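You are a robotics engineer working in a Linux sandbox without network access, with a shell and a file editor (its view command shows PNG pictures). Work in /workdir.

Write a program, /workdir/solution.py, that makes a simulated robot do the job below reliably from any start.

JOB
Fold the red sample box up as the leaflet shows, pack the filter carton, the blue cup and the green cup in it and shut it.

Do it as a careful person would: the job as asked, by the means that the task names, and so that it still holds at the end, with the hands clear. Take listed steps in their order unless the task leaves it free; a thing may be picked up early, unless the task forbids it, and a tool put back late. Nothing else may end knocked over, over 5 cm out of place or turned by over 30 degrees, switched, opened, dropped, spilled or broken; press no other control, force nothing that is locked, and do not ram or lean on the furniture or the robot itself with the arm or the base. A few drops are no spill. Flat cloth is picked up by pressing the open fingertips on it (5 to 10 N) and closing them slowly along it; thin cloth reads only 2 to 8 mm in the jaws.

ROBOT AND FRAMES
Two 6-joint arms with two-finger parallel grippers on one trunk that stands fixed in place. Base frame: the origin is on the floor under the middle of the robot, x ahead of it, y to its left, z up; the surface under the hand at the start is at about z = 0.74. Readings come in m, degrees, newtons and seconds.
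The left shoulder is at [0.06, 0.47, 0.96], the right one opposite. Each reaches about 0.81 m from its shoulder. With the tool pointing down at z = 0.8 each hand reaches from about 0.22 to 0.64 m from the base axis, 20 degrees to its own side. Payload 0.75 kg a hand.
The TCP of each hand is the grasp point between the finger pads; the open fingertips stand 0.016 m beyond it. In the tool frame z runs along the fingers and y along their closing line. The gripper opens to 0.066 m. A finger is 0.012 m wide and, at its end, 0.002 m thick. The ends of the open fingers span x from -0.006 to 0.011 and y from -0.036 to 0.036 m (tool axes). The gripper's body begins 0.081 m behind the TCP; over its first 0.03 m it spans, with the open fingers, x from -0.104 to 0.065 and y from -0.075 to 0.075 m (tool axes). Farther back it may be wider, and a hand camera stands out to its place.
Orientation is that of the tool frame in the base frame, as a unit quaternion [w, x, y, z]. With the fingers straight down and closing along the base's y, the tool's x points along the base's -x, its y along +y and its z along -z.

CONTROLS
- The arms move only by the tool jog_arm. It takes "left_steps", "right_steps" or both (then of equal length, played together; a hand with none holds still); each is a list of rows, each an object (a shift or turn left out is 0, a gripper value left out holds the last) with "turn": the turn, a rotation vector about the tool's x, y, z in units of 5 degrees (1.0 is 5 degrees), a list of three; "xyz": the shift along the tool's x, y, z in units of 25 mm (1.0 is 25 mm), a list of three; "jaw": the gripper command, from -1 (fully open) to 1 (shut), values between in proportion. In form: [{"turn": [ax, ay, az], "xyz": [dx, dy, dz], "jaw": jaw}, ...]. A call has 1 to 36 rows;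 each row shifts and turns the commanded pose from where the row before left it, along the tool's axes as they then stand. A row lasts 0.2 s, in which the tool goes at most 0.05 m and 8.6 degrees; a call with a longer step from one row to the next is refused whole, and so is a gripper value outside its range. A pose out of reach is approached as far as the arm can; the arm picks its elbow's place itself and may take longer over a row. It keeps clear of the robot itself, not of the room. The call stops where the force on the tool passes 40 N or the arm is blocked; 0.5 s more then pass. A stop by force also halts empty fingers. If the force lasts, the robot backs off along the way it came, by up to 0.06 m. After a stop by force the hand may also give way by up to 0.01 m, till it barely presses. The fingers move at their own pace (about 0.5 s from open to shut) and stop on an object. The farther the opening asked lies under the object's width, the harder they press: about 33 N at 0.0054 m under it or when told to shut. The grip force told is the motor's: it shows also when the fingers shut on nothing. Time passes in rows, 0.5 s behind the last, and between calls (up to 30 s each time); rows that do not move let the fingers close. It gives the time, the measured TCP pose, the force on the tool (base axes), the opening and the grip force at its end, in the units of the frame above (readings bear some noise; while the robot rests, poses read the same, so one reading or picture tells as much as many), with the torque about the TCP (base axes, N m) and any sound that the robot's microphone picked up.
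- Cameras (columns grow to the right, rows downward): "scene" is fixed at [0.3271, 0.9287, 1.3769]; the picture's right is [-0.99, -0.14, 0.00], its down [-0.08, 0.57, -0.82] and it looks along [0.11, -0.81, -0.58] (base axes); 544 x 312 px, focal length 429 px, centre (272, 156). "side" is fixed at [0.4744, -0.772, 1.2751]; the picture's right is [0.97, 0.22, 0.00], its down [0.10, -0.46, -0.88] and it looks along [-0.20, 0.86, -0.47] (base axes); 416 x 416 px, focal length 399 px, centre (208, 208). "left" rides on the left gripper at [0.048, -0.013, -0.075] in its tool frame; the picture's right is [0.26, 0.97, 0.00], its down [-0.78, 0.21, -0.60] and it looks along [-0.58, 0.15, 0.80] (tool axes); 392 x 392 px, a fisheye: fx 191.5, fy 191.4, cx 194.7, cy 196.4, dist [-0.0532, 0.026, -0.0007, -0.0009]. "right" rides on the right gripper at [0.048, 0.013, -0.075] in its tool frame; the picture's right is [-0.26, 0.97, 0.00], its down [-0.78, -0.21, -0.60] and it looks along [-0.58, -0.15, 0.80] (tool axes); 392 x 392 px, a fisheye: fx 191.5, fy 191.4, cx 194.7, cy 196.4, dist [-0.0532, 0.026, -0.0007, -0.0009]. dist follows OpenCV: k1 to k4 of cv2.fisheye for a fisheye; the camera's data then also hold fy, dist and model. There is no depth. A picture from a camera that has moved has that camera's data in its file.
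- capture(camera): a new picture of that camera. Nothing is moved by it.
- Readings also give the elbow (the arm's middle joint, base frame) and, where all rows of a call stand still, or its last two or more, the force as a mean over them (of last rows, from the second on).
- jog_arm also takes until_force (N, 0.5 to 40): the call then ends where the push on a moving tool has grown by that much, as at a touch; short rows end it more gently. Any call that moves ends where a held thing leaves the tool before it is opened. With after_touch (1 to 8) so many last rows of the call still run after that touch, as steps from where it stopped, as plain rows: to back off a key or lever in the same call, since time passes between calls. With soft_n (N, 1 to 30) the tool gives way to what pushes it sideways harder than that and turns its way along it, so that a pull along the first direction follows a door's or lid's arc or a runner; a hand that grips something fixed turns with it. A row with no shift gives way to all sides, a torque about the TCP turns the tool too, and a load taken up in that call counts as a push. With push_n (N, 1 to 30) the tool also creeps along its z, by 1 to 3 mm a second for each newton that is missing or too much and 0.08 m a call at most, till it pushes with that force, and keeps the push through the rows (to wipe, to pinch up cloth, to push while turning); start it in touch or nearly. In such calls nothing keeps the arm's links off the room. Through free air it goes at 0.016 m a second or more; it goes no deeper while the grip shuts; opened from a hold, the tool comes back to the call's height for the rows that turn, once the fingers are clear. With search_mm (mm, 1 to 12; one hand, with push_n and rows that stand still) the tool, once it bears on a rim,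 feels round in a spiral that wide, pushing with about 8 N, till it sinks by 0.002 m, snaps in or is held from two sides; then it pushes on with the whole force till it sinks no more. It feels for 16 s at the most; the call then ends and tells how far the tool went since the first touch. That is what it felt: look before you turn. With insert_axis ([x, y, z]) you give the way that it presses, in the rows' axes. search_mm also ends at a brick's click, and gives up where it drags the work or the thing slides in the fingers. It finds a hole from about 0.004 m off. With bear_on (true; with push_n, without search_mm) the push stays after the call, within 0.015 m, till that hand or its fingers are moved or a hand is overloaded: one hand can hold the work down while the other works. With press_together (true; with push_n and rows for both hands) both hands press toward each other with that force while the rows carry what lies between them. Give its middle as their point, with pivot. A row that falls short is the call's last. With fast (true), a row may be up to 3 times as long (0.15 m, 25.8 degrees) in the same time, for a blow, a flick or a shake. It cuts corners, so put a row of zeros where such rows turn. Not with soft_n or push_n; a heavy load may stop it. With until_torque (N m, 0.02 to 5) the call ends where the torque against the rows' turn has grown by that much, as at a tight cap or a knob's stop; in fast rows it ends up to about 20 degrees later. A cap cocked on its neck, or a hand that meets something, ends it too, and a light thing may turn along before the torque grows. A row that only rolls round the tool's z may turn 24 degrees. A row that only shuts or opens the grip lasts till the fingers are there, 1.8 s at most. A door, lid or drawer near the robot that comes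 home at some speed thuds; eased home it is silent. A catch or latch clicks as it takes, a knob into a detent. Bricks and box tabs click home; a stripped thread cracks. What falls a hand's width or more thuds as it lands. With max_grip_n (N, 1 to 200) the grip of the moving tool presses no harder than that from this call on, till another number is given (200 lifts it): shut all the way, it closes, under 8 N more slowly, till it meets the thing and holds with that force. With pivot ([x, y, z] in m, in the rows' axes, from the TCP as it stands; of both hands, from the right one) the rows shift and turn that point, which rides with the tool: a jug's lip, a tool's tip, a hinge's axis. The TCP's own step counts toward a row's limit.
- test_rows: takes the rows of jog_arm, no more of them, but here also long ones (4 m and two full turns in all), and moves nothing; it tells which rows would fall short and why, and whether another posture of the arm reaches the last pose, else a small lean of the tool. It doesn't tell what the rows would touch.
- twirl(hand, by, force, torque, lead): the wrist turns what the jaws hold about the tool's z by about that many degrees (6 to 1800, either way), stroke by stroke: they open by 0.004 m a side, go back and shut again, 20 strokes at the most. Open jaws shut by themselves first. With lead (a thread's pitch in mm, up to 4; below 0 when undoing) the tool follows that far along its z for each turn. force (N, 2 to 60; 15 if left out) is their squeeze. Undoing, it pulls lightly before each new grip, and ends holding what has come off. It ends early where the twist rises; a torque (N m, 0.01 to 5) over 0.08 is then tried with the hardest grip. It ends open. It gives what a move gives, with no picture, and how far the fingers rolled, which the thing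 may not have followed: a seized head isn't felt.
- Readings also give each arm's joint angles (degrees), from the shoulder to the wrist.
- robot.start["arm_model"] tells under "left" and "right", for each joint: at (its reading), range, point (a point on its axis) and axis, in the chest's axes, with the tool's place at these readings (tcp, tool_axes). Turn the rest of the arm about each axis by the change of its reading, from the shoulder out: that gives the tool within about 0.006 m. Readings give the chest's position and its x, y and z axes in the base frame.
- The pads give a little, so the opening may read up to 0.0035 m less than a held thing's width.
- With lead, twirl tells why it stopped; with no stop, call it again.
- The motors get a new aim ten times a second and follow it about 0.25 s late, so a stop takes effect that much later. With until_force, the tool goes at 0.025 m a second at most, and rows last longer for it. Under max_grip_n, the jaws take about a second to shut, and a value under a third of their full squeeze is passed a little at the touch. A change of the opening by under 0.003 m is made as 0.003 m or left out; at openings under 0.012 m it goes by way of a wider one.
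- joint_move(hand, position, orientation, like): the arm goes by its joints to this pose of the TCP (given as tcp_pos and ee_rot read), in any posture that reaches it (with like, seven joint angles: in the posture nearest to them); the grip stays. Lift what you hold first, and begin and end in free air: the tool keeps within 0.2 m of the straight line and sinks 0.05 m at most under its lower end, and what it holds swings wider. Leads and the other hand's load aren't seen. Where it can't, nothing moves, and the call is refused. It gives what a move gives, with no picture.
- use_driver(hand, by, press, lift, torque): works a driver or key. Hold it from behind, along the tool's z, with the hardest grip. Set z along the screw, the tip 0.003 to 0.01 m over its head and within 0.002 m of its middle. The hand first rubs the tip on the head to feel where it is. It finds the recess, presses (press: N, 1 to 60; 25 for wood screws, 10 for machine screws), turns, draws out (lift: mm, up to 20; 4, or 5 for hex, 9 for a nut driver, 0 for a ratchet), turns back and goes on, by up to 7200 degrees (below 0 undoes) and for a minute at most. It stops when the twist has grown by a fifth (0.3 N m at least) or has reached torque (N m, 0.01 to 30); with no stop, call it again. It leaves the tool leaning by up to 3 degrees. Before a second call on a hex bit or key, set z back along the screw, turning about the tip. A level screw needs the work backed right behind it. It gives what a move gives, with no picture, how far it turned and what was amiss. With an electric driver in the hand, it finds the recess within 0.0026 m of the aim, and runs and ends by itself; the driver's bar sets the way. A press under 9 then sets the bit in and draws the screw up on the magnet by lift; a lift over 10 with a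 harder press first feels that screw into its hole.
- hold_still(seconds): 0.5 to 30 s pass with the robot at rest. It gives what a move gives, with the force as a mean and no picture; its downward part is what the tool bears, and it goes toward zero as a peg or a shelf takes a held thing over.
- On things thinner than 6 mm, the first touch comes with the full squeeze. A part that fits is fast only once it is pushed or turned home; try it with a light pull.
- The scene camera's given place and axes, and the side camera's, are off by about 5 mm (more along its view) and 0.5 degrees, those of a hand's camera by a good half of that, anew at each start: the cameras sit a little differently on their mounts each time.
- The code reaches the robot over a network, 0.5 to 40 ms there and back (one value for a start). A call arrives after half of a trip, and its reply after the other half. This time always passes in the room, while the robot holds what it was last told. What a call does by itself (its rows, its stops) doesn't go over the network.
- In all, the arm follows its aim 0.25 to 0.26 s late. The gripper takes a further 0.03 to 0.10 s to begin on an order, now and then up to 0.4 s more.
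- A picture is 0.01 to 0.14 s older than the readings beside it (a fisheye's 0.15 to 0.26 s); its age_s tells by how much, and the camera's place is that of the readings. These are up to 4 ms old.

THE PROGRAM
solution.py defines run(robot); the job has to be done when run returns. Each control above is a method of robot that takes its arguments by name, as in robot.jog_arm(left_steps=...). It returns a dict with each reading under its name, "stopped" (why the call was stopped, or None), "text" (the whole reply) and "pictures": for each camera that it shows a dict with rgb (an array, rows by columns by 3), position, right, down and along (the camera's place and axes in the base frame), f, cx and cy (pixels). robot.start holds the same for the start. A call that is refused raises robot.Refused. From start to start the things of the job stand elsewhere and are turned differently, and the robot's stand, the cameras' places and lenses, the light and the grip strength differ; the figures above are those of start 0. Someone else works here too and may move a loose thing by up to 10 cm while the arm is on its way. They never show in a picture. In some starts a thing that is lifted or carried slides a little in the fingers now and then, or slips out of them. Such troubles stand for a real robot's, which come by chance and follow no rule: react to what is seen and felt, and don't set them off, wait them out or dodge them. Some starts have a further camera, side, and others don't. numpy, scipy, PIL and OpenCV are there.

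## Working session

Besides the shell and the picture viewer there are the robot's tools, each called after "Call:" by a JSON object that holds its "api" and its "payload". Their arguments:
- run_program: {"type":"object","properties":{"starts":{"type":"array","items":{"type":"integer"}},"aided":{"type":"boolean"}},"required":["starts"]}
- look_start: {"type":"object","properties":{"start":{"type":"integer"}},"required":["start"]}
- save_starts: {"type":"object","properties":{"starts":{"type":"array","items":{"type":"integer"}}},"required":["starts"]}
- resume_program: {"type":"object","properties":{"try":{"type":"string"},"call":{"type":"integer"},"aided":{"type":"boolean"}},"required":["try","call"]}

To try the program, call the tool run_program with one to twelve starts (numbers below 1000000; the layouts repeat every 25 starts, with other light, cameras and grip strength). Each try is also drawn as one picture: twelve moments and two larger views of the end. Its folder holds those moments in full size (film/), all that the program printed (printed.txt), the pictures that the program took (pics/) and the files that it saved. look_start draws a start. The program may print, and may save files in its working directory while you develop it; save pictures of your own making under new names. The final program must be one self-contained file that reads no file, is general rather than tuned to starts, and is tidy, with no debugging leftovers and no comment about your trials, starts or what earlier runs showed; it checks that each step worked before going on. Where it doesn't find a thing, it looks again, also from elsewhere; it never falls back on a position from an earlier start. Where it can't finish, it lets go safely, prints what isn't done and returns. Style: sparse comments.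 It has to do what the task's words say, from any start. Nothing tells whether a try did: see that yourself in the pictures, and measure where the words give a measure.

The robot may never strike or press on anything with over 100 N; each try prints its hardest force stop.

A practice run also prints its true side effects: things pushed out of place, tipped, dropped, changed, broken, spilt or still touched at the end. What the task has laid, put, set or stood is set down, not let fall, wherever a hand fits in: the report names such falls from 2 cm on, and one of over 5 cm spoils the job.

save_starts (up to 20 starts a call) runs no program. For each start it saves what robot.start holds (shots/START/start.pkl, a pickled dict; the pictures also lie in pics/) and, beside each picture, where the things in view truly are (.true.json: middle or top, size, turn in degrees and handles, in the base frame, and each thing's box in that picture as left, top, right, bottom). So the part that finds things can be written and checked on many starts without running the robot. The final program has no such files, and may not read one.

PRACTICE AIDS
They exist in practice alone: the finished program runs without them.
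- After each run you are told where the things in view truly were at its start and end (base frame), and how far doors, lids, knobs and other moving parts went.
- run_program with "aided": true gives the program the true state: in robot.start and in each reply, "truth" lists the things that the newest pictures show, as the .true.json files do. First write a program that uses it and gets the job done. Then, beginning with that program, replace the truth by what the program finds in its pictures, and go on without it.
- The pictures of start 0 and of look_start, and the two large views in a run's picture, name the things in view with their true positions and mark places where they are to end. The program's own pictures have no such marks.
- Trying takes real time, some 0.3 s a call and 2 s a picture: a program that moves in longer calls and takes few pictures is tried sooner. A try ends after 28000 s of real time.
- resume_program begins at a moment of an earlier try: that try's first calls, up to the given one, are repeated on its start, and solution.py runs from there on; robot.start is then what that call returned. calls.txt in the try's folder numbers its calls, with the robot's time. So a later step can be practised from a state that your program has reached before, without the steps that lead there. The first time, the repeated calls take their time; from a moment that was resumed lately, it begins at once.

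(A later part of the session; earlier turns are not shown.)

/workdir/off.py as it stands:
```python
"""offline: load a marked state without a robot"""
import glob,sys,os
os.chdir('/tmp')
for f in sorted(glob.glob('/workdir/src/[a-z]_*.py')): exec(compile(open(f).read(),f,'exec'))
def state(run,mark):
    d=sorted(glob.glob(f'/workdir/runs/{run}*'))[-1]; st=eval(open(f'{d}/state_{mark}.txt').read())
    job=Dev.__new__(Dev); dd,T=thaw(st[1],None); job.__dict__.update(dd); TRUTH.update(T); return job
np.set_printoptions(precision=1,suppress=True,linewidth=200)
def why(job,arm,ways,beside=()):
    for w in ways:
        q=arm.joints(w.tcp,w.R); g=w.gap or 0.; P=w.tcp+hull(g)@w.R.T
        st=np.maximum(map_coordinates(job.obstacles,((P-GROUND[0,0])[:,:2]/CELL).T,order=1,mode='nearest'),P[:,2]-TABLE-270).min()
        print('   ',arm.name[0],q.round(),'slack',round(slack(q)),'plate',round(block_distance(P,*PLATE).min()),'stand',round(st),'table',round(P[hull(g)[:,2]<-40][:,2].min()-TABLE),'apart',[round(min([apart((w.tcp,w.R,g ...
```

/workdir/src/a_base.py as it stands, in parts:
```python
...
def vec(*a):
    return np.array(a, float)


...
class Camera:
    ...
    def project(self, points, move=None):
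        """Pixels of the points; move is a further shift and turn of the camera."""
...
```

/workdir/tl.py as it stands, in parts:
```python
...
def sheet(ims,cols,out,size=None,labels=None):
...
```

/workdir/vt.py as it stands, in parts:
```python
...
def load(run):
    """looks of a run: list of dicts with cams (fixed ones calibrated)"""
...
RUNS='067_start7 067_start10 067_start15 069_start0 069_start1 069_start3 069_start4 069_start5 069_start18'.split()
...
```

Call:
{"api": "run_program", "payload": {"starts": [2,6,8,9,11,12], "aided": true}}

```text
start 2: the program ran to its end; ended at 1082 s after 661 calls; force stops 1, the hardest at 40 N; side effects: none; picture: runs/072_start2/film.png
truly, at the start (base frame, m): red sample box middle [0.388, -0.023, 0.741], turned -85.0 degrees; filter carton middle [0.5, 0.246, 0.755], turned 0.0 degrees; red sample box inside top [0.39, -0.023, 0.743], turned -85.0 degrees; blue cup middle [0.348, -0.228, 0.756], turned -110.0 degrees; green cup middle [0.498, -0.216, 0.754], turned 70.0 degrees; red sample box right side middle [0.399, -0.139, 0.741], turned to 0.0 degrees (shut 90.0, open 0.0); red sample box left side middle [0.378, 0.093, 0.741], turned to 0.0 degrees (shut 90.0, open 0.0); red sample box right back ear middle [0.486, -0.131, 0.741], turned to 0.0 degrees (shut 90.0, open 0.0); red sample box left front ear middle [0.289, 0.085, 0.741], turned to -0.0 degrees (shut 90.0, open 0.0); red sample box right front ear middle [0.309, -0.146, 0.741], turned to -0.0 degrees (shut 90.0, open 0.0); red sample box front wall middle [0.3, -0.031, 0.741], turned to -0.0 degrees (shut 90.0, open 0.0); red sample box left back ear middle [0.466, 0.1, 0.741], turned to 0.0 degrees (shut 90.0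, open 0.0); red sample box wall top middle [0.272, -0.033, 0.741], turned to -0.0 degrees (shut 90.0, open 0.0); red sample box right lid wing middle [0.572, -0.112, 0.741], turned to 0.0 degrees (shut 90.0, open 0.0); red sample box inner wall middle [0.245, -0.035, 0.741], turned to -0.0 degrees (shut 90.0, open 0.0); red sample box back wall middle [0.477, -0.015, 0.741], turned to -0.0 degrees (shut 90.0, open 0.0)
truly, at the end (base frame, m): red sample box right side middle [0.334, -0.128, 0.766], turned to 89.4 degrees (shut 90.0, open 0.0); red sample box lid middle [0.393, -0.057, 0.788], turned to 91.9 degrees (shut 90.0, open 0.0); red sample box back wall middle [0.44, -0.093, 0.766], turned to 90.3 degrees (shut 90.0, open 0.0); red sample box wall top middle [0.34, -0.018, 0.791], turned to 87.7 degrees (shut 90.0, open 0.0); red sample box front wall middle [0.338, -0.016, 0.766], turned to 89.4 degrees (shut 90.0, open 0.0); red sample box left side middle [0.444, 0.019, 0.766], turned to 89.4 degrees (shut 90.0, open 0.0)
truly, parts that move: red sample box right side turns from 90 (shut) to 0 (open) degrees: 0 at the start, -0.1 to 139.1 on the way, 89.4 at the end; red sample box left side turns from 90 (shut) to 0 (open) degrees: 0 at the start, -0.1 to 143.6 on the way, 89.4 at the end; red sample box right back ear turns from 90 (shut) to 0 (open) degrees: 0 at the start, -9.4 to 146.2 on the way, 89.8 at the end; red sample box left front ear turns from 90 (shut) to 0 (open) degrees: -0 at the start, -20.7 to 145.1 on the way, 89.6 at the end; red sample box right front ear turns from 90 (shut) to 0 (open) degrees: -0 at the start, -9.4 to 146 on the way, 89.6 at the end; red sample box front wall turns from 90 (shut) to 0 (open) degrees: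 -0 at the start, -0 to 91.2 on the way, 89.4 at the end; red sample box left back ear turns from 90 (shut) to 0 (open) degrees: 0 at the start, -20.7 to 146.2 on the way, 89.8 at the end; red sample box wall top turns from 90 (shut) to 0 (open) degrees: -0 at the start, -0 to 97.5 on the way, 87.7 at the end

start 6: the program ran to its end; ended at 1070 s after 658 calls; force stops 0; side effects: none; picture: runs/072_start6/film.png
truly, at the start (base frame, m): red sample box middle [0.328, -0.009, 0.741], turned -84.0 degrees; filter carton middle [0.422, 0.2, 0.755], turned 144.0 degrees; red sample box inside top [0.329, -0.009, 0.743], turned -84.0 degrees; blue cup middle [0.359, -0.197, 0.756], turned 110.0 degrees; green cup middle [0.5, -0.237, 0.754], turned 164.0 degrees; red sample box left back ear middle [0.403, 0.116, 0.741], turned to 0.0 degrees (shut 90.0, open 0.0); red sample box left side middle [0.315, 0.107, 0.741], turned to 0.0 degrees (shut 90.0, open 0.0); red sample box left lid wing middle [0.49, 0.115, 0.741], turned to 0.0 degrees (shut 90.0, open 0.0); red sample box back wall middle [0.416, 0.001, 0.741], turned to -0.0 degrees (shut 90.0, open 0.0); red sample box lid middle [0.499, 0.01, 0.741], turned to -0.0 degrees (shut 90.0, open 0.0); red sample box left front ear middle [0.226, 0.097, 0.741], turned to -0.0 degrees (shut 90.0, open 0.0); red sample box lid flap middle [0.577, 0.018, 0.741], turned to 0.0 degrees (shut 90.0, open 0.0); red sample box front wall middle [0.239, -0.018, 0.741], turned to -0.0 degrees (shut 90.0, open 0.0); red sample box right back ear middle [0.428, -0.115, 0.741], turned to 0.0 degrees (shut 90.0, open 0.0); red sample box wall top middle [0.212, -0.021, 0.741], turned to -0.0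 degrees (shut 90.0, open 0.0); red sample box right side middle [0.34, -0.124, 0.741], turned to 0.0 degrees (shut 90.0, open 0.0)
truly, at the end (base frame, m): red sample box right lid wing middle [0.344, -0.128, 0.773], turned to 87.8 degrees (shut 90.0, open 0.0); red sample box right side middle [0.338, -0.128, 0.766], turned to 89.4 degrees (shut 90.0, open 0.0); red sample box right back ear middle [0.404, -0.141, 0.766], turned to 89.4 degrees (shut 90.0, open 0.0); red sample box lid middle [0.397, -0.058, 0.791], turned to 91.8 degrees (shut 90.0, open 0.0); red sample box back wall middle [0.445, -0.092, 0.766], turned to 87.3 degrees (shut 90.0, open 0.0); red sample box wall top middle [0.342, -0.018, 0.791], turned to 88.5 degrees (shut 90.0, open 0.0); red sample box lid flap middle [0.349, -0.023, 0.772], turned to 87.7 degrees (shut 90.0, open 0.0); red sample box inner wall middle [0.345, -0.021, 0.767], turned to 90.7 degrees (shut 90.0, open 0.0); red sample box front wall middle [0.339, -0.016, 0.766], turned to 89.4 degrees (shut 90.0, open 0.0); red sample box left side middle [0.445, 0.021, 0.766], turned to 89.4 degrees (shut 90.0, open 0.0); red sample box left lid wing middle [0.446, 0.015, 0.773], turned to 87.8 degrees (shut 90.0, open 0.0)
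truly, parts that move: red sample box left back ear turns from 90 (shut) to 0 (open) degrees: 0 at the start, -21.2 to 143.6 on the way, 90 at the end; red sample box left side turns from 90 (shut) to 0 (open) degrees: 0 at the start, 0 to 143.8 on the way, 89.4 at the end; red sample box left lid wing turns from 90 (shut) to 0 (open) degrees: 0 at the start, 0 to 142.5 on the way, 87.8 at the end; red sample box back wall turns from 90 (shut) to 0 (open) degrees: -0 at the start, -0.6 to 90.5 on the way, 87.3 at the end; red sample box lid turns from 90 (shut) to 0 (open) degrees: -0 at the start, -0.1 to 92.5 on the way, 91.8 at the end; red sample box left front ear turns from 90 (shut) to 0 (open) degrees: -0 at the start, -21.2 to 146.8 on the way, 89.6 at the end; red sample box lid flap turns from 90 (shut) to 0 (open) degrees: 0 at the start, -2.2 to 135.5 on the way, 87.7 at the end; red sample box front wall turns from 90 (shut) to 0 (open) degrees: -0 at the start, -0 to 91.2 on the way, 89.4 at the end

start 8: the program ran to its end; ended at 1045 s after 659 calls; force stops 0; side effects: none; picture: runs/072_start8/film.png
truly, at the start (base frame, m): red sample box middle [0.328, -0.089, 0.741], turned -95.0 degrees; filter carton middle [0.333, 0.151, 0.755], turned -65.0 degrees; red sample box inside top [0.329, -0.089, 0.743], turned -95.0 degrees; blue cup middle [0.324, -0.28, 0.756], turned 107.0 degrees; green cup middle [0.378, -0.363, 0.754], turned -174.0 degrees; red sample box left front ear middle [0.247, 0.034, 0.741], turned to -0.0 degrees (shut 90.0, open 0.0); red sample box left side middle [0.337, 0.027, 0.741], turned to 0.0 degrees (shut 90.0, open 0.0); red sample box front wall middle [0.239, -0.082, 0.741],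 turned to -0.0 degrees (shut 90.0, open 0.0); red sample box wall top middle [0.211, -0.079, 0.741], turned to -0.0 degrees (shut 90.0, open 0.0); red sample box inner wall middle [0.184, -0.077, 0.741], turned to -0.0 degrees (shut 90.0, open 0.0); red sample box left back ear middle [0.425, 0.02, 0.741], turned to 0.0 degrees (shut 90.0, open 0.0); red sample box back wall middle [0.416, -0.096, 0.741], turned to -0.0 degrees (shut 90.0, open 0.0); red sample box right side middle [0.319, -0.204, 0.741], turned to 0.0 degrees (shut 90.0, open 0.0); red sample box right front ear middle [0.229, -0.197, 0.741], turned to -0.0 degrees (shut 90.0, open 0.0); red sample box right back ear middle [0.407, -0.211, 0.741], turned to 0.0 degrees (shut 90.0, open 0.0); red sample box left lid wing middle [0.511, 0.002, 0.741], turned to 0.0 degrees (shut 90.0, open 0.0)
truly, at the end (base frame, m): red sample box right side middle [0.33, -0.129, 0.766], turned to 89.5 degrees (shut 90.0, open 0.0); red sample box lid middle [0.391, -0.06, 0.789], turned to 92.9 degrees (shut 90.0, open 0.0); red sample box back wall middle [0.437, -0.095, 0.766], turned to 88.4 degrees (shut 90.0, open 0.0); red sample box wall top middle [0.337, -0.019, 0.791], turned to 86.6 degrees (shut 90.0, open 0.0); red sample box front wall middle [0.334, -0.017, 0.766], turned to 89.4 degrees (shut 90.0, open 0.0); red sample box left side middle [0.441, 0.017, 0.766], turned to 89.5 degrees (shut 90.0, open 0.0)
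truly, parts that move: red sample box left front ear turns from 90 (shut) to 0 (open) degrees: -0 at the start, -13.7 to 147.5 on the way, 89.6 at the end; red sample box left side turns from 90 (shut) to 0 (open) degrees: 0 at the start, -0.1 to 141.1 on the way, 89.5 at the end; red sample box front wall turns from 90 (shut) to 0 (open) degrees: -0 at the start, -0 to 91.2 on the way, 89.4 at the end; red sample box wall top turns from 90 (shut) to 0 (open) degrees: -0 at the start, -0 to 96.5 on the way, 86.6 at the end; red sample box inner wall turns from 90 (shut) to 0 (open) degrees: -0 at the start, -0 to 107.2 on the way, 92.5 at the end; red sample box left back ear turns from 90 (shut) to 0 (open) degrees: 0 at the start, -13.7 to 145.3 on the way, 90 at the end; red sample box back wall turns from 90 (shut) to 0 (open) degrees: -0 at the start, -0.9 to 90.5 on the way, 88.4 at the end; red sample box right side turns from 90 (shut) to 0 (open) degrees: 0 at the start, 0 to 140.2 on the way, 89.5 at the end

start 9: the program ran to its end; ended at 1146 s after 715 calls; force stops 1, the hardest at 40 N; side effects: none; picture: runs/072_start9/film.png
truly, at the start (base frame, m): red sample box middle [0.351, -0.117, 0.741], turned -85.0 degrees; filter carton middle [0.356, 0.235, 0.755], turned 58.0 degrees; red sample box inside top [0.353, -0.117, 0.743], turned -85.0 degrees; blue cup middle [0.556, -0.301, 0.756], turned -119.0 degrees; green cup middle [0.346, -0.327, 0.754], turned -68.0 degrees; red sample box left side middle [0.341, -0.001, 0.741], turned to 0.0 degrees (shut 90.0, open 0.0); red sample box left back ear middle [0.429, 0.006, 0.741], turned to 0.0 degrees (shut 90.0, open 0.0); red sample box left front ear middle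 [0.252, -0.009, 0.741], turned to -0.0 degrees (shut 90.0, open 0.0); red sample box back wall middle [0.44, -0.109, 0.741], turned to -0.0 degrees (shut 90.0, open 0.0); red sample box front wall middle [0.263, -0.125, 0.741], turned to -0.0 degrees (shut 90.0, open 0.0); red sample box right back ear middle [0.449, -0.225, 0.741], turned to 0.0 degrees (shut 90.0, open 0.0); red sample box left lid wing middle [0.517, 0.003, 0.741], turned to 0.0 degrees (shut 90.0, open 0.0); red sample box right side middle [0.361, -0.233, 0.741], turned to 0.0 degrees (shut 90.0, open 0.0); red sample box wall top middle [0.235, -0.127, 0.741], turned to -0.0 degrees (shut 90.0, open 0.0); red sample box inner wall middle [0.208, -0.13, 0.741], turned to -0.0 degrees (shut 90.0, open 0.0); red sample box lid middle [0.523, -0.102, 0.741], turned to -0.0 degrees (shut 90.0, open 0.0)
truly, at the end (base frame, m): red sample box right side middle [0.333, -0.131, 0.766], turned to 89.5 degrees (shut 90.0, open 0.0); red sample box lid middle [0.394, -0.062, 0.79], turned to 92.6 degrees (shut 90.0, open 0.0); red sample box back wall middle [0.44, -0.098, 0.766], turned to 87.4 degrees (shut 90.0, open 0.0); red sample box wall top middle [0.34, -0.021, 0.791], turned to 89.1 degrees (shut 90.0, open 0.0); red sample box lid flap middle [0.347, -0.026, 0.77], turned to 87.1 degrees (shut 90.0, open 0.0); red sample box front wall middle [0.337, -0.019, 0.766], turned to 89.4 degrees (shut 90.0, open 0.0); red sample box left side middle [0.444, 0.015, 0.766], turned to 89.5 degrees (shut 90.0, open 0.0); red sample box left lid wing middle [0.445, 0.009, 0.772], turned to 87.8 degrees (shut 90.0, open 0.0)
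truly, parts that move: red sample box left side turns from 90 (shut) to 0 (open) degrees: 0 at the start, 0 to 143.6 on the way, 89.5 at the end; red sample box left back ear turns from 90 (shut) to 0 (open) degrees: 0 at the start, -20.7 to 146.5 on the way, 89.6 at the end; red sample box left front ear turns from 90 (shut) to 0 (open) degrees: -0 at the start, -20.8 to 145.4 on the way, 89.6 at the end; red sample box back wall turns from 90 (shut) to 0 (open) degrees: -0 at the start, -0.7 to 90.5 on the way, 87.4 at the end; red sample box front wall turns from 90 (shut) to 0 (open) degrees: -0 at the start, -0 to 90.7 on the way, 89.4 at the end; red sample box right back ear turns from 90 (shut) to 0 (open) degrees: 0 at the start, -20.7 to 146.1 on the way, 89.4 at the end; red sample box left lid wing turns from 90 (shut) to 0 (open) degrees: 0 at the start, 0 to 143.5 on the way, 87.8 at the end; red sample box right side turns from 90 (shut) to 0 (open) degrees: 0 at the start, 0 to 143.6 on the way, 89.5 at the end

start 11: the program ran to its end; ended at 1089 s after 673 calls; force stops 0; side effects: none; picture: runs/072_start11/film.png
truly, at the start (base frame, m): red sample box middle [0.35, -0.018, 0.741], turned -94.0 degrees; filter carton middle [0.524, 0.239, 0.755], turned -31.0 degrees; red sample box inside top [0.351, -0.018, 0.743], turned -94.0 degrees; blue cup middle [0.42, -0.37, 0.756], turned -25.0 degrees; green cup middle [0.538, -0.252, 0.754], turned 62.0 degrees; red sample box right side middle [0.342, -0.134, 0.741], turned to 0.0 degrees (shut 90.0, open 0.0); red sample box right back ear middle [0.43, -0.14, 0.741], turned to 0.0 degrees (shut 90.0, open 0.0); red sample box right front ear middle [0.253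, -0.128, 0.741], turned to -0.0 degrees (shut 90.0, open 0.0); red sample box left front ear middle [0.267, 0.103, 0.741], turned to -0.0 degrees (shut 90.0, open 0.0); red sample box left side middle [0.357, 0.098, 0.741], turned to 0.0 degrees (shut 90.0, open 0.0); red sample box front wall middle [0.261, -0.013, 0.741], turned to -0.0 degrees (shut 90.0, open 0.0); red sample box wall top middle [0.233, -0.011, 0.741], turned to -0.0 degrees (shut 90.0, open 0.0); red sample box inner wall middle [0.206, -0.009, 0.741], turned to -0.0 degrees (shut 90.0, open 0.0); red sample box right lid wing middle [0.518, -0.134, 0.741], turned to 0.0 degrees (shut 90.0, open 0.0); red sample box left back ear middle [0.445, 0.092, 0.741], turned to 0.0 degrees (shut 90.0, open 0.0); red sample box back wall middle [0.438, -0.024, 0.741], turned to -0.0 degrees (shut 90.0, open 0.0)
truly, at the end (base frame, m): red sample box right side middle [0.354, -0.127, 0.766], turned to 89.5 degrees (shut 90.0, open 0.0); red sample box lid middle [0.409, -0.053, 0.788], turned to 92.8 degrees (shut 90.0, open 0.0); red sample box back wall middle [0.458, -0.086, 0.766], turned to 89.4 degrees (shut 90.0, open 0.0); red sample box wall top middle [0.353, -0.017, 0.791], turned to 87.8 degrees (shut 90.0, open 0.0); red sample box inner wall middle [0.357, -0.019, 0.767], turned to 91.3 degrees (shut 90.0, open 0.0); red sample box front wall middle [0.351, -0.015, 0.766], turned to 89.4 degrees (shut 90.0, open 0.0); red sample box left side middle [0.455, 0.026, 0.766], turned to 89.5 degrees (shut 90.0, open 0.0)
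truly, parts that move: red sample box right side turns from 90 (shut) to 0 (open) degrees: 0 at the start, 0 to 139.7 on the way, 89.5 at the end; red sample box right back ear turns from 90 (shut) to 0 (open) degrees: 0 at the start, -10.7 to 146 on the way, 89.6 at the end; red sample box right front ear turns from 90 (shut) to 0 (open) degrees: -0 at the start, -10.8 to 145.6 on the way, 89.6 at the end; red sample box left front ear turns from 90 (shut) to 0 (open) degrees: -0 at the start, -25.1 to 145.5 on the way, 89.6 at the end; red sample box left side turns from 90 (shut) to 0 (open) degrees: 0 at the start, -0.1 to 145.2 on the way, 89.5 at the end; red sample box front wall turns from 90 (shut) to 0 (open) degrees: -0 at the start, -0 to 91.1 on the way, 89.4 at the end; red sample box wall top turns from 90 (shut) to 0 (open) degrees: -0 at the start, -0.1 to 97.5 on the way, 87.8 at the end; red sample box inner wall turns from 90 (shut) to 0 (open) degrees: -0 at the start, -0 to 109.4 on the way, 91.3 at the end

start 12: the program ran to its end; ended at 1128 s after 715 calls; force stops 0; side effects: none; picture: runs/072_start12/film.png
truly, at the start (base frame, m): red sample box middle [0.273, -0.142, 0.741], turned -73.0 degrees; filter carton middle [0.328, 0.147, 0.755], turned -89.0 degrees; red sample box inside top [0.274, -0.141, 0.743], turned -73.0 degrees; blue cup middle [0.498, -0.306, 0.756], turned -31.0 degrees; green cup middle [0.382, -0.339, 0.754], turned 172.0 degrees; red sample box left back ear middle [0.324, -0.005, 0.741], turned to 0.0 degrees (shut 90.0, open 0.0); red sample box left side middle [0.239, -0.03, 0.741], turned to 0.0 degrees (shut 90.0, open 0.0); red sample box back wall middle [0.358,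 -0.116, 0.741], turned to -0.0 degrees (shut 90.0, open 0.0); red sample box left lid wing middle [0.41, 0.009, 0.741], turned to 0.0 degrees (shut 90.0, open 0.0); red sample box left front ear middle [0.153, -0.056, 0.741], turned to -0.0 degrees (shut 90.0, open 0.0); red sample box lid middle [0.438, -0.092, 0.741], turned to -0.0 degrees (shut 90.0, open 0.0); red sample box front wall middle [0.188, -0.167, 0.741], turned to -0.0 degrees (shut 90.0, open 0.0); red sample box wall top middle [0.161, -0.175, 0.741], turned to -0.0 degrees (shut 90.0, open 0.0); red sample box inner wall middle [0.135, -0.183, 0.741], turned to -0.0 degrees (shut 90.0, open 0.0); red sample box right back ear middle [0.39, -0.227, 0.741], turned to 0.0 degrees (shut 90.0, open 0.0); red sample box right side middle [0.306, -0.253, 0.741], turned to 0.0 degrees (shut 90.0, open 0.0)
truly, at the end (base frame, m): red sample box right side middle [0.335, -0.127, 0.766], turned to 89.6 degrees (shut 90.0, open 0.0); red sample box lid middle [0.396, -0.058, 0.791], turned to 92.0 degrees (shut 90.0, open 0.0); red sample box back wall middle [0.442, -0.093, 0.766], turned to 87.3 degrees (shut 90.0, open 0.0); red sample box wall top middle [0.341, -0.017, 0.791], turned to 87.9 degrees (shut 90.0, open 0.0); red sample box lid flap middle [0.348, -0.022, 0.772], turned to 87.6 degrees (shut 90.0, open 0.0); red sample box front wall middle [0.339, -0.015, 0.766], turned to 89.4 degrees (shut 90.0, open 0.0); red sample box left side middle [0.445, 0.019, 0.766], turned to 89.6 degrees (shut 90.0, open 0.0); red sample box left lid wing middle [0.446, 0.013, 0.773], turned to 87.8 degrees (shut 90.0, open 0.0); box leaflet middle [0.691, 0.246, 0.873], turned -87.0 degrees
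truly, parts that move: red sample box left back ear turns from 90 (shut) to 0 (open) degrees: 0 at the start, -23.5 to 143.4 on the way, 89.4 at the end; red sample box left side turns from 90 (shut) to 0 (open) degrees: 0 at the start, 0 to 144.6 on the way, 89.6 at the end; red sample box back wall turns from 90 (shut) to 0 (open) degrees: -0 at the start, -0.8 to 90.5 on the way, 87.3 at the end; red sample box left lid wing turns from 90 (shut) to 0 (open) degrees: 0 at the start, -0.1 to 143.4 on the way, 87.8 at the end; red sample box left front ear turns from 90 (shut) to 0 (open) degrees: -0 at the start, -23.6 to 145.3 on the way, 89.6 at the end; red sample box lid turns from 90 (shut) to 0 (open) degrees: -0 at the start, -0.1 to 92.7 on the way, 92 at the end; red sample box front wall turns from 90 (shut) to 0 (open) degrees: -0 at the start, -0 to 90.8 on the way, 89.4 at the end; red sample box wall top turns from 90 (shut) to 0 (open) degrees: -0 at the start, -0 to 97.6 on the way, 87.9 at the end
```

```bash
cd /workdir; W=170 ./L 'STOP|TROUBLE|TIGHT|HEARD|Error|Failed' 072; grep -B6 -A6 STOP runs/072_start2/log.txt | cut -c1-190 | head -40; grep -B4 -A4 'STOP.*force' runs/072_start9/log.txt | cut -c1-190
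```

```text
== 072_start11
STOP stopped in row 8 (right hand): the held thing left the tool; the commanded pose is now the measured one
TIGHT right -8.5
TIGHT left -13.1
HEARD click, click
STOP stopped in row 3 (right hand): the held thing left the tool; the commanded pose is now the measured one
== 072_start12
STOP stopped in row 8 (right hand): the held thing left the tool; the commanded pose is now the measured one
STOP stopped in row 8 (right hand): the held thing left the tool; the commanded pose is now the measured one
HEARD click, click
== 072_start2
STOP stopped in row 3 (left hand): the force on the tool passed its limit at 40 N (the readings are from after the stop); the commanded pose is now the mea
TROUBLE fold the left side stopped in row 3 (left hand): the force on the tool passed its limit at 40 N (the readings are from after the stop); the commanded pose is now 
STOP stopped in row 9 (right hand): the held thing left the tool; the commanded pose is now the measured one
TIGHT left -13.2
HEARD click, click
== 072_start6
STOP stopped in row 8 (right hand): the held thing left the tool; the commanded pose is now the measured one
TIGHT left -14.4
HEARD click, click
== 072_start8
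STOP stopped in row 9 (right hand): the held thing left the tool; the commanded pose is now the measured one
STOP stopped in row 9 (right hand): the held thing left the tool; the commanded pose is now the measured one
HEARD click, click
== 072_start9
STOP stopped in row 4 (left hand): the force on the tool passed its limit at 40 N (the readings are from after the stop); the commanded pose is now the mea
TROUBLE fold the left side stopped in row 4 (left hand): the force on the tool passed its limit at 40 N (the readings are from after the stop); the commanded pose is now 
HEARD click, click
[203] prising r aim [0.0, 87.2, 3.0] err [-1.3, -0.7, 0.7] F [3.0, 6.0, 11.0] w 51.5 sL=12
[204] prising r aim [-0.0, 87.2, 3.0] err [-1.7, 0.2, -0.3] F [5.0, 10.0, 9.0] w 47.2 sL=16
[205] prising r aim [-0.0, 87.2, 3.0] err [-2.2, 0.1, -0.9] F [4.0, 10.0, 9.0] w 46.1 sL=25
[207] prising r aim [-0.0, 87.2, 3.0] err [-2.6, -0.6, -1.4] F [6.0, 7.0, 8.0] w 45.0 sL=39 box [0.0, -2.0, 0.0]
[219] prised sL=19
choice right [(0, -45, 3.0), -100, 35, 90] 30
STOP stopped in row 3 (left hand): the force on the tool passed its limit at 40 N (the readings are from after the stop); the commanded pose is now the mea
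TROUBLE fold the left side stopped in row 3 (left hand): the force on the tool passed its limit at 40 N (the readings are from after the stop); the commanded pose is now the measured one
align left
align right
choice right [(0, -45, 3.0), -100, 35, 90] 30
[281] over l aim [-0.0, 61.7, 28.6] err [0.1, 1.8, -2.0] F [-13.0, 23.0, 11.0] w 31.0 sL=141 feL=-11 beL=-11
[298] done sL=85 feL=-8 beL=-8
--
[322] prising r aim [0.0, -87.2, 3.0] err [-0.4, 0.8, 0.2] F [-8.0, -6.0, 25.0] w 50.8 sR=4
[323] prising r aim [0.0, -87.2, 3.0] err [-0.6, 0.9, 0.3] F [-7.0, -6.0, 26.0] w 50.8 sR=7
[323] prising r aim [0.0, -87.2, 3.0] err [-0.6, 1.0, 0.1] F [-7.0, -7.0, 25.0] w 50.8 sR=12
[325] prising r aim [0.0, -87.2, 3.0] err [-0.6, 1.1, -0.0] F [-7.0, -6.0, 24.0] w 50.4 sR=17
[326] prising r aim [0.0, -87.2, 3.0] err [-0.5, 1.0, -0.4] F [-5.0, -5.0, 22.0] w 49.7 sR=26
[327] prising r aim [0.0, -87.2, 3.0] err [-0.3, -0.6, -1.8] F [-1.0, 0.0, 18.0] w 46.1 sR=41
STOP stopped in row 9 (right hand): the held thing left the tool; the commanded pose is now the measured one
[341] prised sR=20
choice left [(0, 45, 3.0), -25, 25, 0] 11.2
[361] over r aim [0.0, -61.7, 28.6] err [3.4, 0.2, 3.2] F [-4.0, -9.0, 10.0] w 30.2 sR=137 beR=-4 feR=-4
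[379] done sR=82 beR=-0 feR=-0
MARK 6 234
STEP 6 fold a front ear
[216] prising r aim [0.0, 87.2, 3.0] err [-0.2, 0.3, -1.1] F [7.0, 13.0, 7.0] w 46.2 sL=27
[218] prising r aim [-0.0, 87.2, 3.0] err [-1.0, -1.0, -1.7] F [8.0, 11.0, 5.0] w 45.3 sL=41 box [-1.0, -2.0, 0.0]
[231] prised sL=20
choice right [(0, -45, 3.0), -100, 35, 90] 30
STOP stopped in row 4 (left hand): the force on the tool passed its limit at 40 N (the readings are from after the stop); the commanded pose is now the mea
TROUBLE fold the left side stopped in row 4 (left hand): the force on the tool passed its limit at 40 N (the readings are from after the stop); the commanded pose is now the measured one
align left
align right
choice right [(0, -45, 3.0), -100, 35, 90] 30
```

View /workdir/runs/072_start6/film.png

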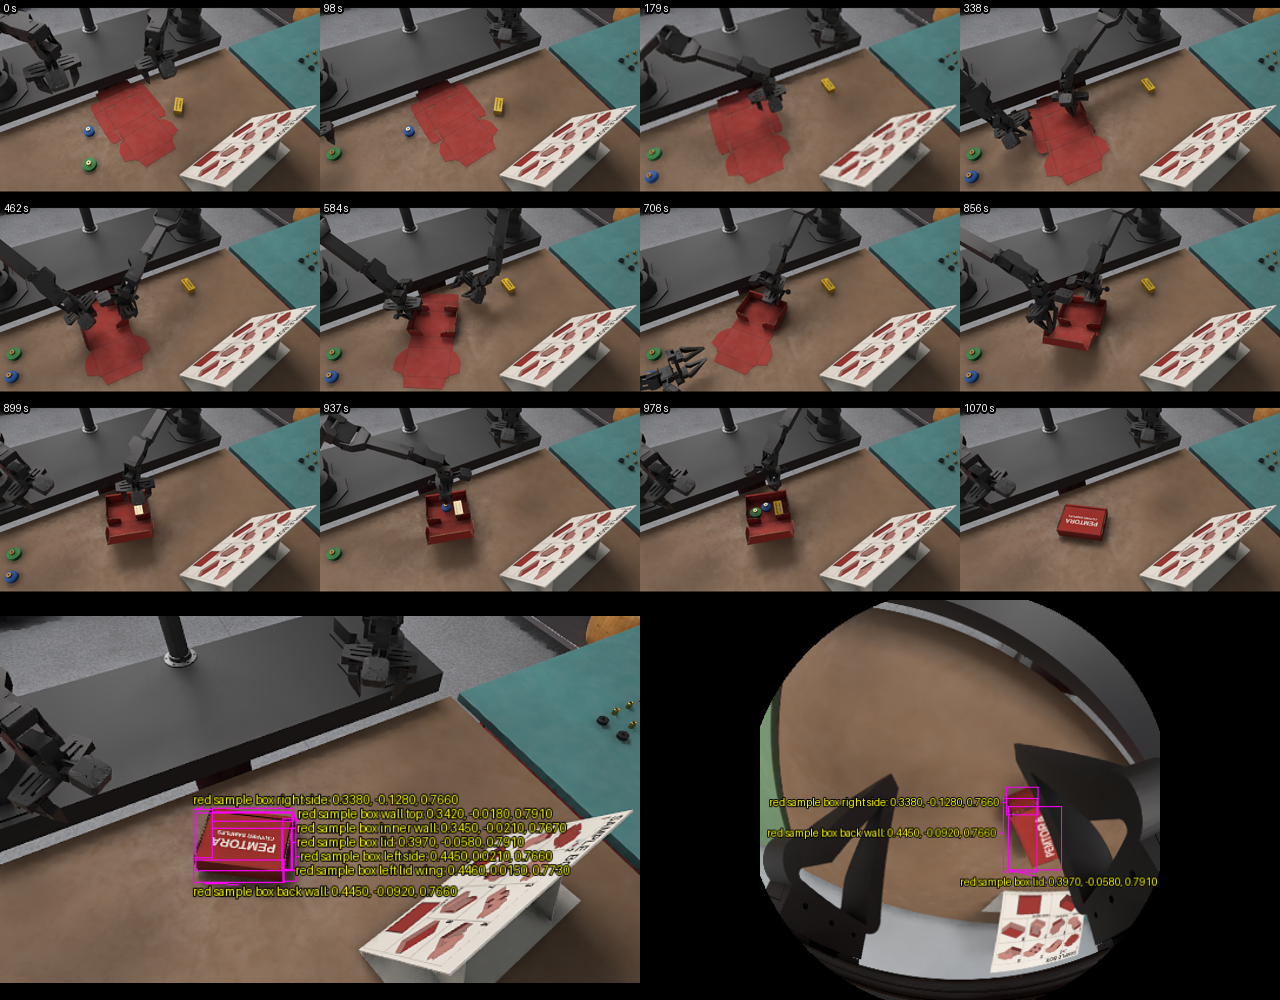

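```bash
cd /workdir; sed -i "s/^RUNS=.*/RUNS='067_start7 067_start10 067_start15 069_start0 069_start1 069_start3 069_start4 069_start5 069_start18 072_start2 072_start6 072_start8 072_start9 072_start11 072_start12'.split()/" vt.py
cat > t40.py <<'E'
from vt import *
for run in RUNS:
    R=pickle.load(open(f'/workdir/runs/{run}/rec.pkl','rb')); out=[]; last=None
    for r in R:
        if r['tag']=='clear' or r['time']==last: continue
        d=r['belief'][0]-r['pose']
        o=[]
        if abs(d).max()>8 and r['unsure'] is not None and (not out or r['time']-out[-1][0]>3): o+=['box',d.round().tolist()]
        for n,(p,z) in r['items'].items():
            t=r['truth'].get(n)
            if t:
                e=vec(*t['centre'][:2])*1000+r['gauge'][:2]-p[:2]
                if np.hypot(*e)>10 and r['unsure']==n and r['cam']=='scene': o+=[n,e.round().tolist()]
        if o: out.append((r['time'],r['tag'],o))
    print(run,sorted({r['cam'] for r in R}),*[f'{t:.0f} {g} {o};' for t,g,o in out])
E
python3 t40.py; grep -h 'over [lr] .* s[LR]=1' runs/069*/log.txt runs/072*/log.txt | sed 's/aim[^]]*]//' | cut -c1-90
```

```text
067_start7 ['left', 'right', 'scene', 'side'] 920 item ['box', [9.0, -295.0, 24.0]]; 950 item ['box', [-28.0, -97.0, 17.0]]; 950 item ['blue cup', [-60.0, -175.0]]; 994 item ['blue cup', [-84.0, -271.0]];
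067_start10 ['left', 'right', 'scene', 'side'] 282 prise ['box', [1.0, 12.0, -1.0]]; 364 prise ['box', [0.0, 9.0, 0.0]]; 1024 item ['box', [12.0, -295.0, 23.0]]; 1060 item ['box', [-37.0, -101.0, 14.0]]; 1060 item ['blue cup', [-60.0, -177.0]]; 1108 item ['blue cup', [-93.0, -276.0]];
067_start15 ['left', 'right', 'scene', 'side'] 134 drag_blank ['box', [-3.0, 10.0, -1.0]]; 874 item ['box', [-21.0, -181.0, -2.0]]; 950 item ['box', [10.0, 15.0, -1.0]]; 950 item ['green cup', [-5.0, -15.0]]; 1029 shut ['box', [-8.0, 3.0, -9.0]];
069_start0 ['left', 'right', 'scene', 'side'] 91 item ['green cup', [20.0, -259.0]]; 120 item ['blue cup', [-15.0, -351.0]]; 148 item ['filter carton', [-200.0, 37.0]]; 897 item ['filter carton', [21.0, -271.0]]; 934 item ['blue cup', [-90.0, 494.0]]; 972 item ['green cup', [6.0, 422.0]];
069_start1 ['left', 'right', 'scene', 'side'] 94 item ['green cup', [-148.0, -128.0]]; 123 item ['blue cup', [-195.0, -213.0]]; 147 item ['filter carton', [-30.0, 198.0]]; 853 item ['filter carton', [17.0, -271.0]]; 887 item ['blue cup', [-88.0, 503.0]]; 925 item ['green cup', [6.0, 427.0]]; 1020 ensure ['box', [12.0, -13.0, -9.0]]; 1076 shut ['box', [30.0, -85.0, 40.0]];
069_start3 ['left', 'right', 'scene', 'side'] 90 item ['green cup', [-49.0, -99.0]]; 112 item ['blue cup', [-64.0, -124.0]]; 138 item ['filter carton', [-5.0, 210.0]]; 838 item ['filter carton', [-44.0, 24.0]]; 867 item ['filter carton', [58.0, -294.0]]; 906 item ['blue cup', [-92.0, 497.0]]; 941 item ['green cup', [5.0, 424.0]];
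069_start4 ['left', 'right', 'scene', 'side'] 95 item ['blue cup', [-57.0, -198.0]]; 100 item ['green cup', [-65.0, -38.0]]; 127 item ['green cup', [-79.0, -243.0]]; 154 item ['filter carton', [-199.0, 99.0]]; 1063 item ['filter carton', [14.0, -271.0]]; 1098 item ['blue cup', [1.0, 479.0]]; 1132 item ['green cup', [-84.0, 443.0]]; 1206 shut ['box', [-8.0, 2.0, -10.0]];
069_start5 ['left', 'right', 'scene', 'side'] 97 item ['blue cup', [38.0, -198.0]]; 124 item ['green cup', [-99.0, -233.0]]; 148 item ['filter carton', [-51.0, 52.0]]; 900 item ['filter carton', [12.0, -271.0]]; 935 item ['blue cup', [7.0, 481.0]]; 971 item ['green cup', [-81.0, 446.0]];
069_start18 ['left', 'right', 'scene', 'side'] 102 item ['blue cup', [21.0, -88.0]]; 130 item ['green cup', [-149.0, -118.0]]; 161 item ['filter carton', [-231.0, 251.0]]; 339 prise ['box', [-14.0, -24.0, 6.0]]; 914 item ['filter carton', [20.0, -271.0]]; 948 item ['blue cup', [-1.0, 476.0]]; 988 item ['green cup', [-86.0, 441.0]]; 1069 shut ['box', [-9.0, 2.0, -7.0]];
072_start2 ['left', 'right', 'scene', 'side'] 100 item ['blue cup', [-31.0, -262.0]]; 127 item ['green cup', [-88.0, -294.0]]; 153 item ['filter carton', [-163.0, 54.0]]; 170 drag_blank ['box', [-10.0, 1.0, -2.0]]; 256 ensure ['box', [-3.0, 9.0, -1.0]]; 918 item ['filter carton', [18.0, -272.0]]; 954 item ['blue cup', [2.0, 476.0]]; 988 item ['green cup', [-86.0, 442.0]];
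072_start6 ['left', 'right', 'scene', 'side'] 98 item ['green cup', [-179.0, -252.0]]; 124 item ['blue cup', [54.0, -310.0]]; 151 item ['filter carton', [-84.0, 101.0]]; 898 item ['filter carton', [19.0, -270.0]]; 935 item ['blue cup', [-96.0, 495.0]]; 972 item ['green cup', [2.0, 425.0]];
072_start8 ['left', 'right', 'scene', 'side'] 94 item ['green cup', [-62.0, -126.0]]; 122 item ['blue cup', [81.0, -228.0]]; 148 item ['filter carton', [3.0, 150.0]]; 872 item ['filter carton', [16.0, -270.0]]; 910 item ['blue cup', [-88.0, 499.0]]; 946 item ['green cup', [6.0, 423.0]];
072_start9 ['left', 'right', 'scene', 'side'] 92 item ['green cup', [-28.0, -166.0]]; 121 item ['blue cup', [-150.0, -212.0]]; 147 item ['filter carton', [-13.0, 63.0]]; 975 item ['filter carton', [9.0, -274.0]]; 1009 item ['blue cup', [-87.0, 497.0]]; 1045 item ['green cup', [7.0, 424.0]];
072_start11 ['left', 'right', 'scene', 'side'] 96 item ['blue cup', [-94.0, -115.0]]; 122 item ['green cup', [-117.0, -252.0]]; 146 item ['filter carton', [-178.0, 65.0]]; 924 item ['filter carton', [17.0, -274.0]]; 957 item ['blue cup', [0.0, 472.0]]; 991 item ['green cup', [-88.0, 437.0]];
072_start12 ['left', 'right', 'scene', 'side'] 92 item ['green cup', [-65.0, -151.0]]; 119 item ['blue cup', [-89.0, -203.0]]; 122 item ['filter carton', [-88.0, 22.0]]; 145 item ['filter carton', [100.0, 131.0]]; 163 drag_blank ['box', [-9.0, 6.0, -6.0]]; 962 item ['filter carton', [13.0, -270.0]]; 999 item ['blue cup', [-90.0, 502.0]]; 1035 item ['green cup', [8.0, 429.0]];
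[260] over l  err [-0.1, 2.9, -1.4] F [-12.0, 19.0, 10.0] w 30.4 beL=-7 sL=139 feL=-7
[340] over r  err [2.3, 0.7, 2.9] F [-7.0, -12.0, 8.0] w 30.4 sR=138 feR=-5 beR=-5
[234] over l  err [4.8, 1.7, 2.9] F [-8.0, 17.0, 8.0] w 30.2 sL=137 beL=-3 feL=-3
[319] over r  err [-0.9, -1.2, -0.7] F [-8.0, -11.0, 13.0] w 30.4 feR=-8 sR=140 beR=-8
[277] over l  err [0.4, 0.5, 1.2] F [-10.0, 19.0, 10.0] w 30.3 feL=-7 sL=139 beL=-7
[364] over r  err [2.1, -1.4, 0.5] F [-6.0, -11.0, 10.0] w 30.3 feR=-6 sR=138 beR=-6
[250] over l  err [-2.9, 1.8, -3.6] F [-12.0, 23.0, 10.0] w 30.8 sL=141 beL=-12 feL=-12
[333] over r  err [0.5, -1.5, 1.8] F [-5.0, -9.0, 11.0] w 30.0 sR=137 beR=-4 feR=-4
[267] over l  err [3.4, 0.1, 1.4] F [-9.0, 19.0, 8.0] w 30.6 sL=139 feL=-6 beL=-6
[384] over r  err [-0.1, -2.4, -0.4] F [-8.0, -10.0, 9.0] w 30.4 sR=139 feR=-7 beR=-7
[258] over l  err [-1.1, 2.3, -3.1] F [-12.0, 22.0, 11.0] w 30.6 sL=141 feL=-11 beL=-11
[341] over r  err [1.0, -1.6, -0.3] F [-6.0, -12.0, 11.0] w 30.4 beR=-8 sR=139 feR=-8
[257] over l  err [1.6, 3.7, -3.0] F [-12.0, 23.0, 12.0] w 31.0 feL=-13 sL=142 beL=-13
[342] over r  err [0.7, 0.3, 2.2] F [-5.0, -9.0, 10.0] w 29.8 sR=138 beR=-4 feR=-4
[295] over l  err [-0.6, 4.6, -5.0] F [-9.0, 21.0, 12.0] w 30.8 beL=-10 sL=141 feL=-10
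[382] over r  err [1.7, 1.0, 2.6] F [-8.0, -11.0, 11.0] w 30.4 beR=-6 sR=138 feR=-6
[281] over l  err [0.1, 1.8, -2.0] F [-13.0, 23.0, 11.0] w 31.0 sL=141 feL=-11 beL=-11
[361] over r  err [3.4, 0.2, 3.2] F [-4.0, -9.0, 10.0] w 30.2 sR=137 beR=-4 feR=-4
[261] over l  err [0.2, 2.8, -2.8] F [-8.0, 17.0, 12.0] w 30.8 beL=-11 sL=141 feL=-11
[344] over r  err [0.3, -1.1, 1.1] F [-8.0, -11.0, 9.0] w 30.4 beR=-5 sR=138 feR=-5
[229] over l  err [1.8, -0.4, 1.5] F [-12.0, 21.0, 9.0] w 30.2 feL=-7 sL=139 beL=-7
[313] over r  err [1.3, -0.8, 2.4] F [-5.0, -9.0, 11.0] w 30.2 sR=138 feR=-6 beR=-6
[292] over l  err [-1.4, 2.3, -2.7] F [-8.0, 24.0, 11.0] w 30.9 sL=141 beL=-10 feL=-10 sR=
[387] over r  err [-0.8, -1.3, -1.4] F [-9.0, -13.0, 13.0] w 30.3 beR=-10 sR=141 feR=-10
```

```bash
cd /workdir; for i in $(seq 0 19); do ls shots/$i/pics | grep -c side.png; done | tr '\n' ' '; cat > t41.py <<'E'
from vt import *
from tl import sheet
ims=[];lab=[]
for run in ('072_start6','072_start12','069_start4'):
    G,fix=load(run); I=[g for g in G if g['tag']=='item']
    for g in [I[k] for k in (0,2,4,7,9,11)]:
        c=g['cams'].get('left') or g['cams']['right']; t=g['truth'][g['unsure']]; P=vec(*t['centre'])*1000+np.r_[g['gauge'][:2],0]; u=c.project(P)
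        f=1.35; im=cv2.warpAffine(c.rgb,np.array([[f,0,110-f*u[0]],[0,f,110-f*u[1]]]),(220,220),flags=cv2.INTER_CUBIC); ims.append(im)
sheet(ims,6,'v/a.png')
E
python3 t41.py
```

```text
1 1 1 1 1 1 1 1 1 1 1 1 1 1 1 1 1 1 1 1 
```

View /workdir/v/a.png

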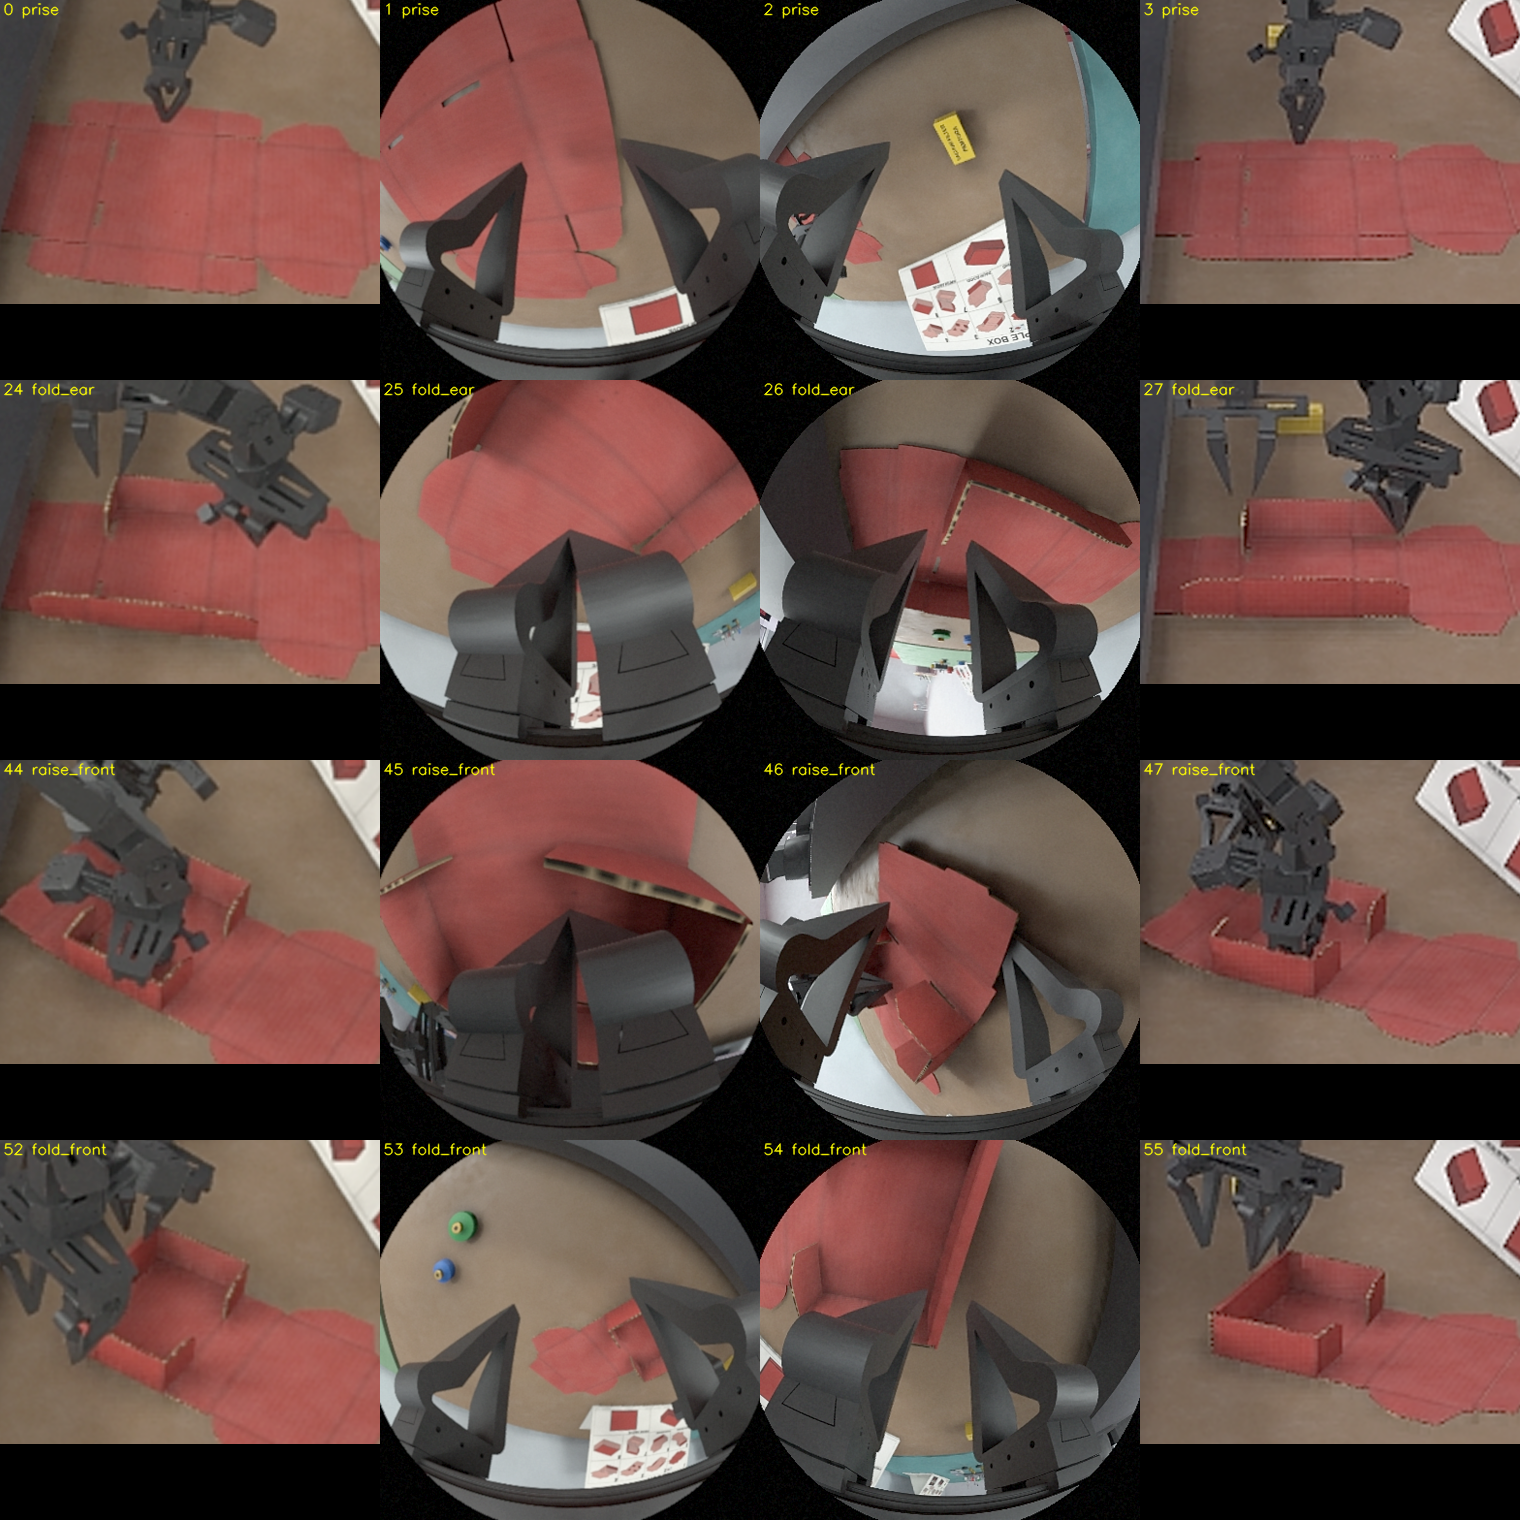

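```bash
cd /workdir; cat off.py | head -20; sed -i "s#'v/a.png'#'/workdir/v/a.png'#" t41.py; python3 t41.py; ls -la v/a.png
```

```text
"""offline: load a marked state without a robot"""
import glob,sys,os
os.chdir('/tmp')
for f in sorted(glob.glob('/workdir/src/[a-z]_*.py')): exec(compile(open(f).read(),f,'exec'))
def state(run,mark):
    d=sorted(glob.glob(f'/workdir/runs/{run}*'))[-1]; st=eval(open(f'{d}/state_{mark}.txt').read())
    job=Dev.__new__(Dev); dd,T=thaw(st[1],None); job.__dict__.update(dd); TRUTH.update(T); return job
np.set_printoptions(precision=1,suppress=True,linewidth=200)
def why(job,arm,ways,beside=()):
    for w in ways:
        q=arm.joints(w.tcp,w.R); g=w.gap or 0.; P=w.tcp+hull(g)@w.R.T
        st=np.maximum(map_coordinates(job.obstacles,((P-GROUND[0,0])[:,:2]/CELL).T,order=1,mode='nearest'),P[:,2]-TABLE-270).min()
        print('   ',arm.name[0],q.round(),'slack',round(slack(q)),'plate',round(block_distance(P,*PLATE).min()),'stand',round(st),'table',round(P[hull(g)[:,2]<-40][:,2].min()-TABLE),'apart',[round(min([apart((w.tcp,w.R,g),(b.tcp,b.R,b.gap or 0.)) for b in beside],default=99))])
-rw-r--r-- 1 agent agent 998477 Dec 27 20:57 v/a.png
```

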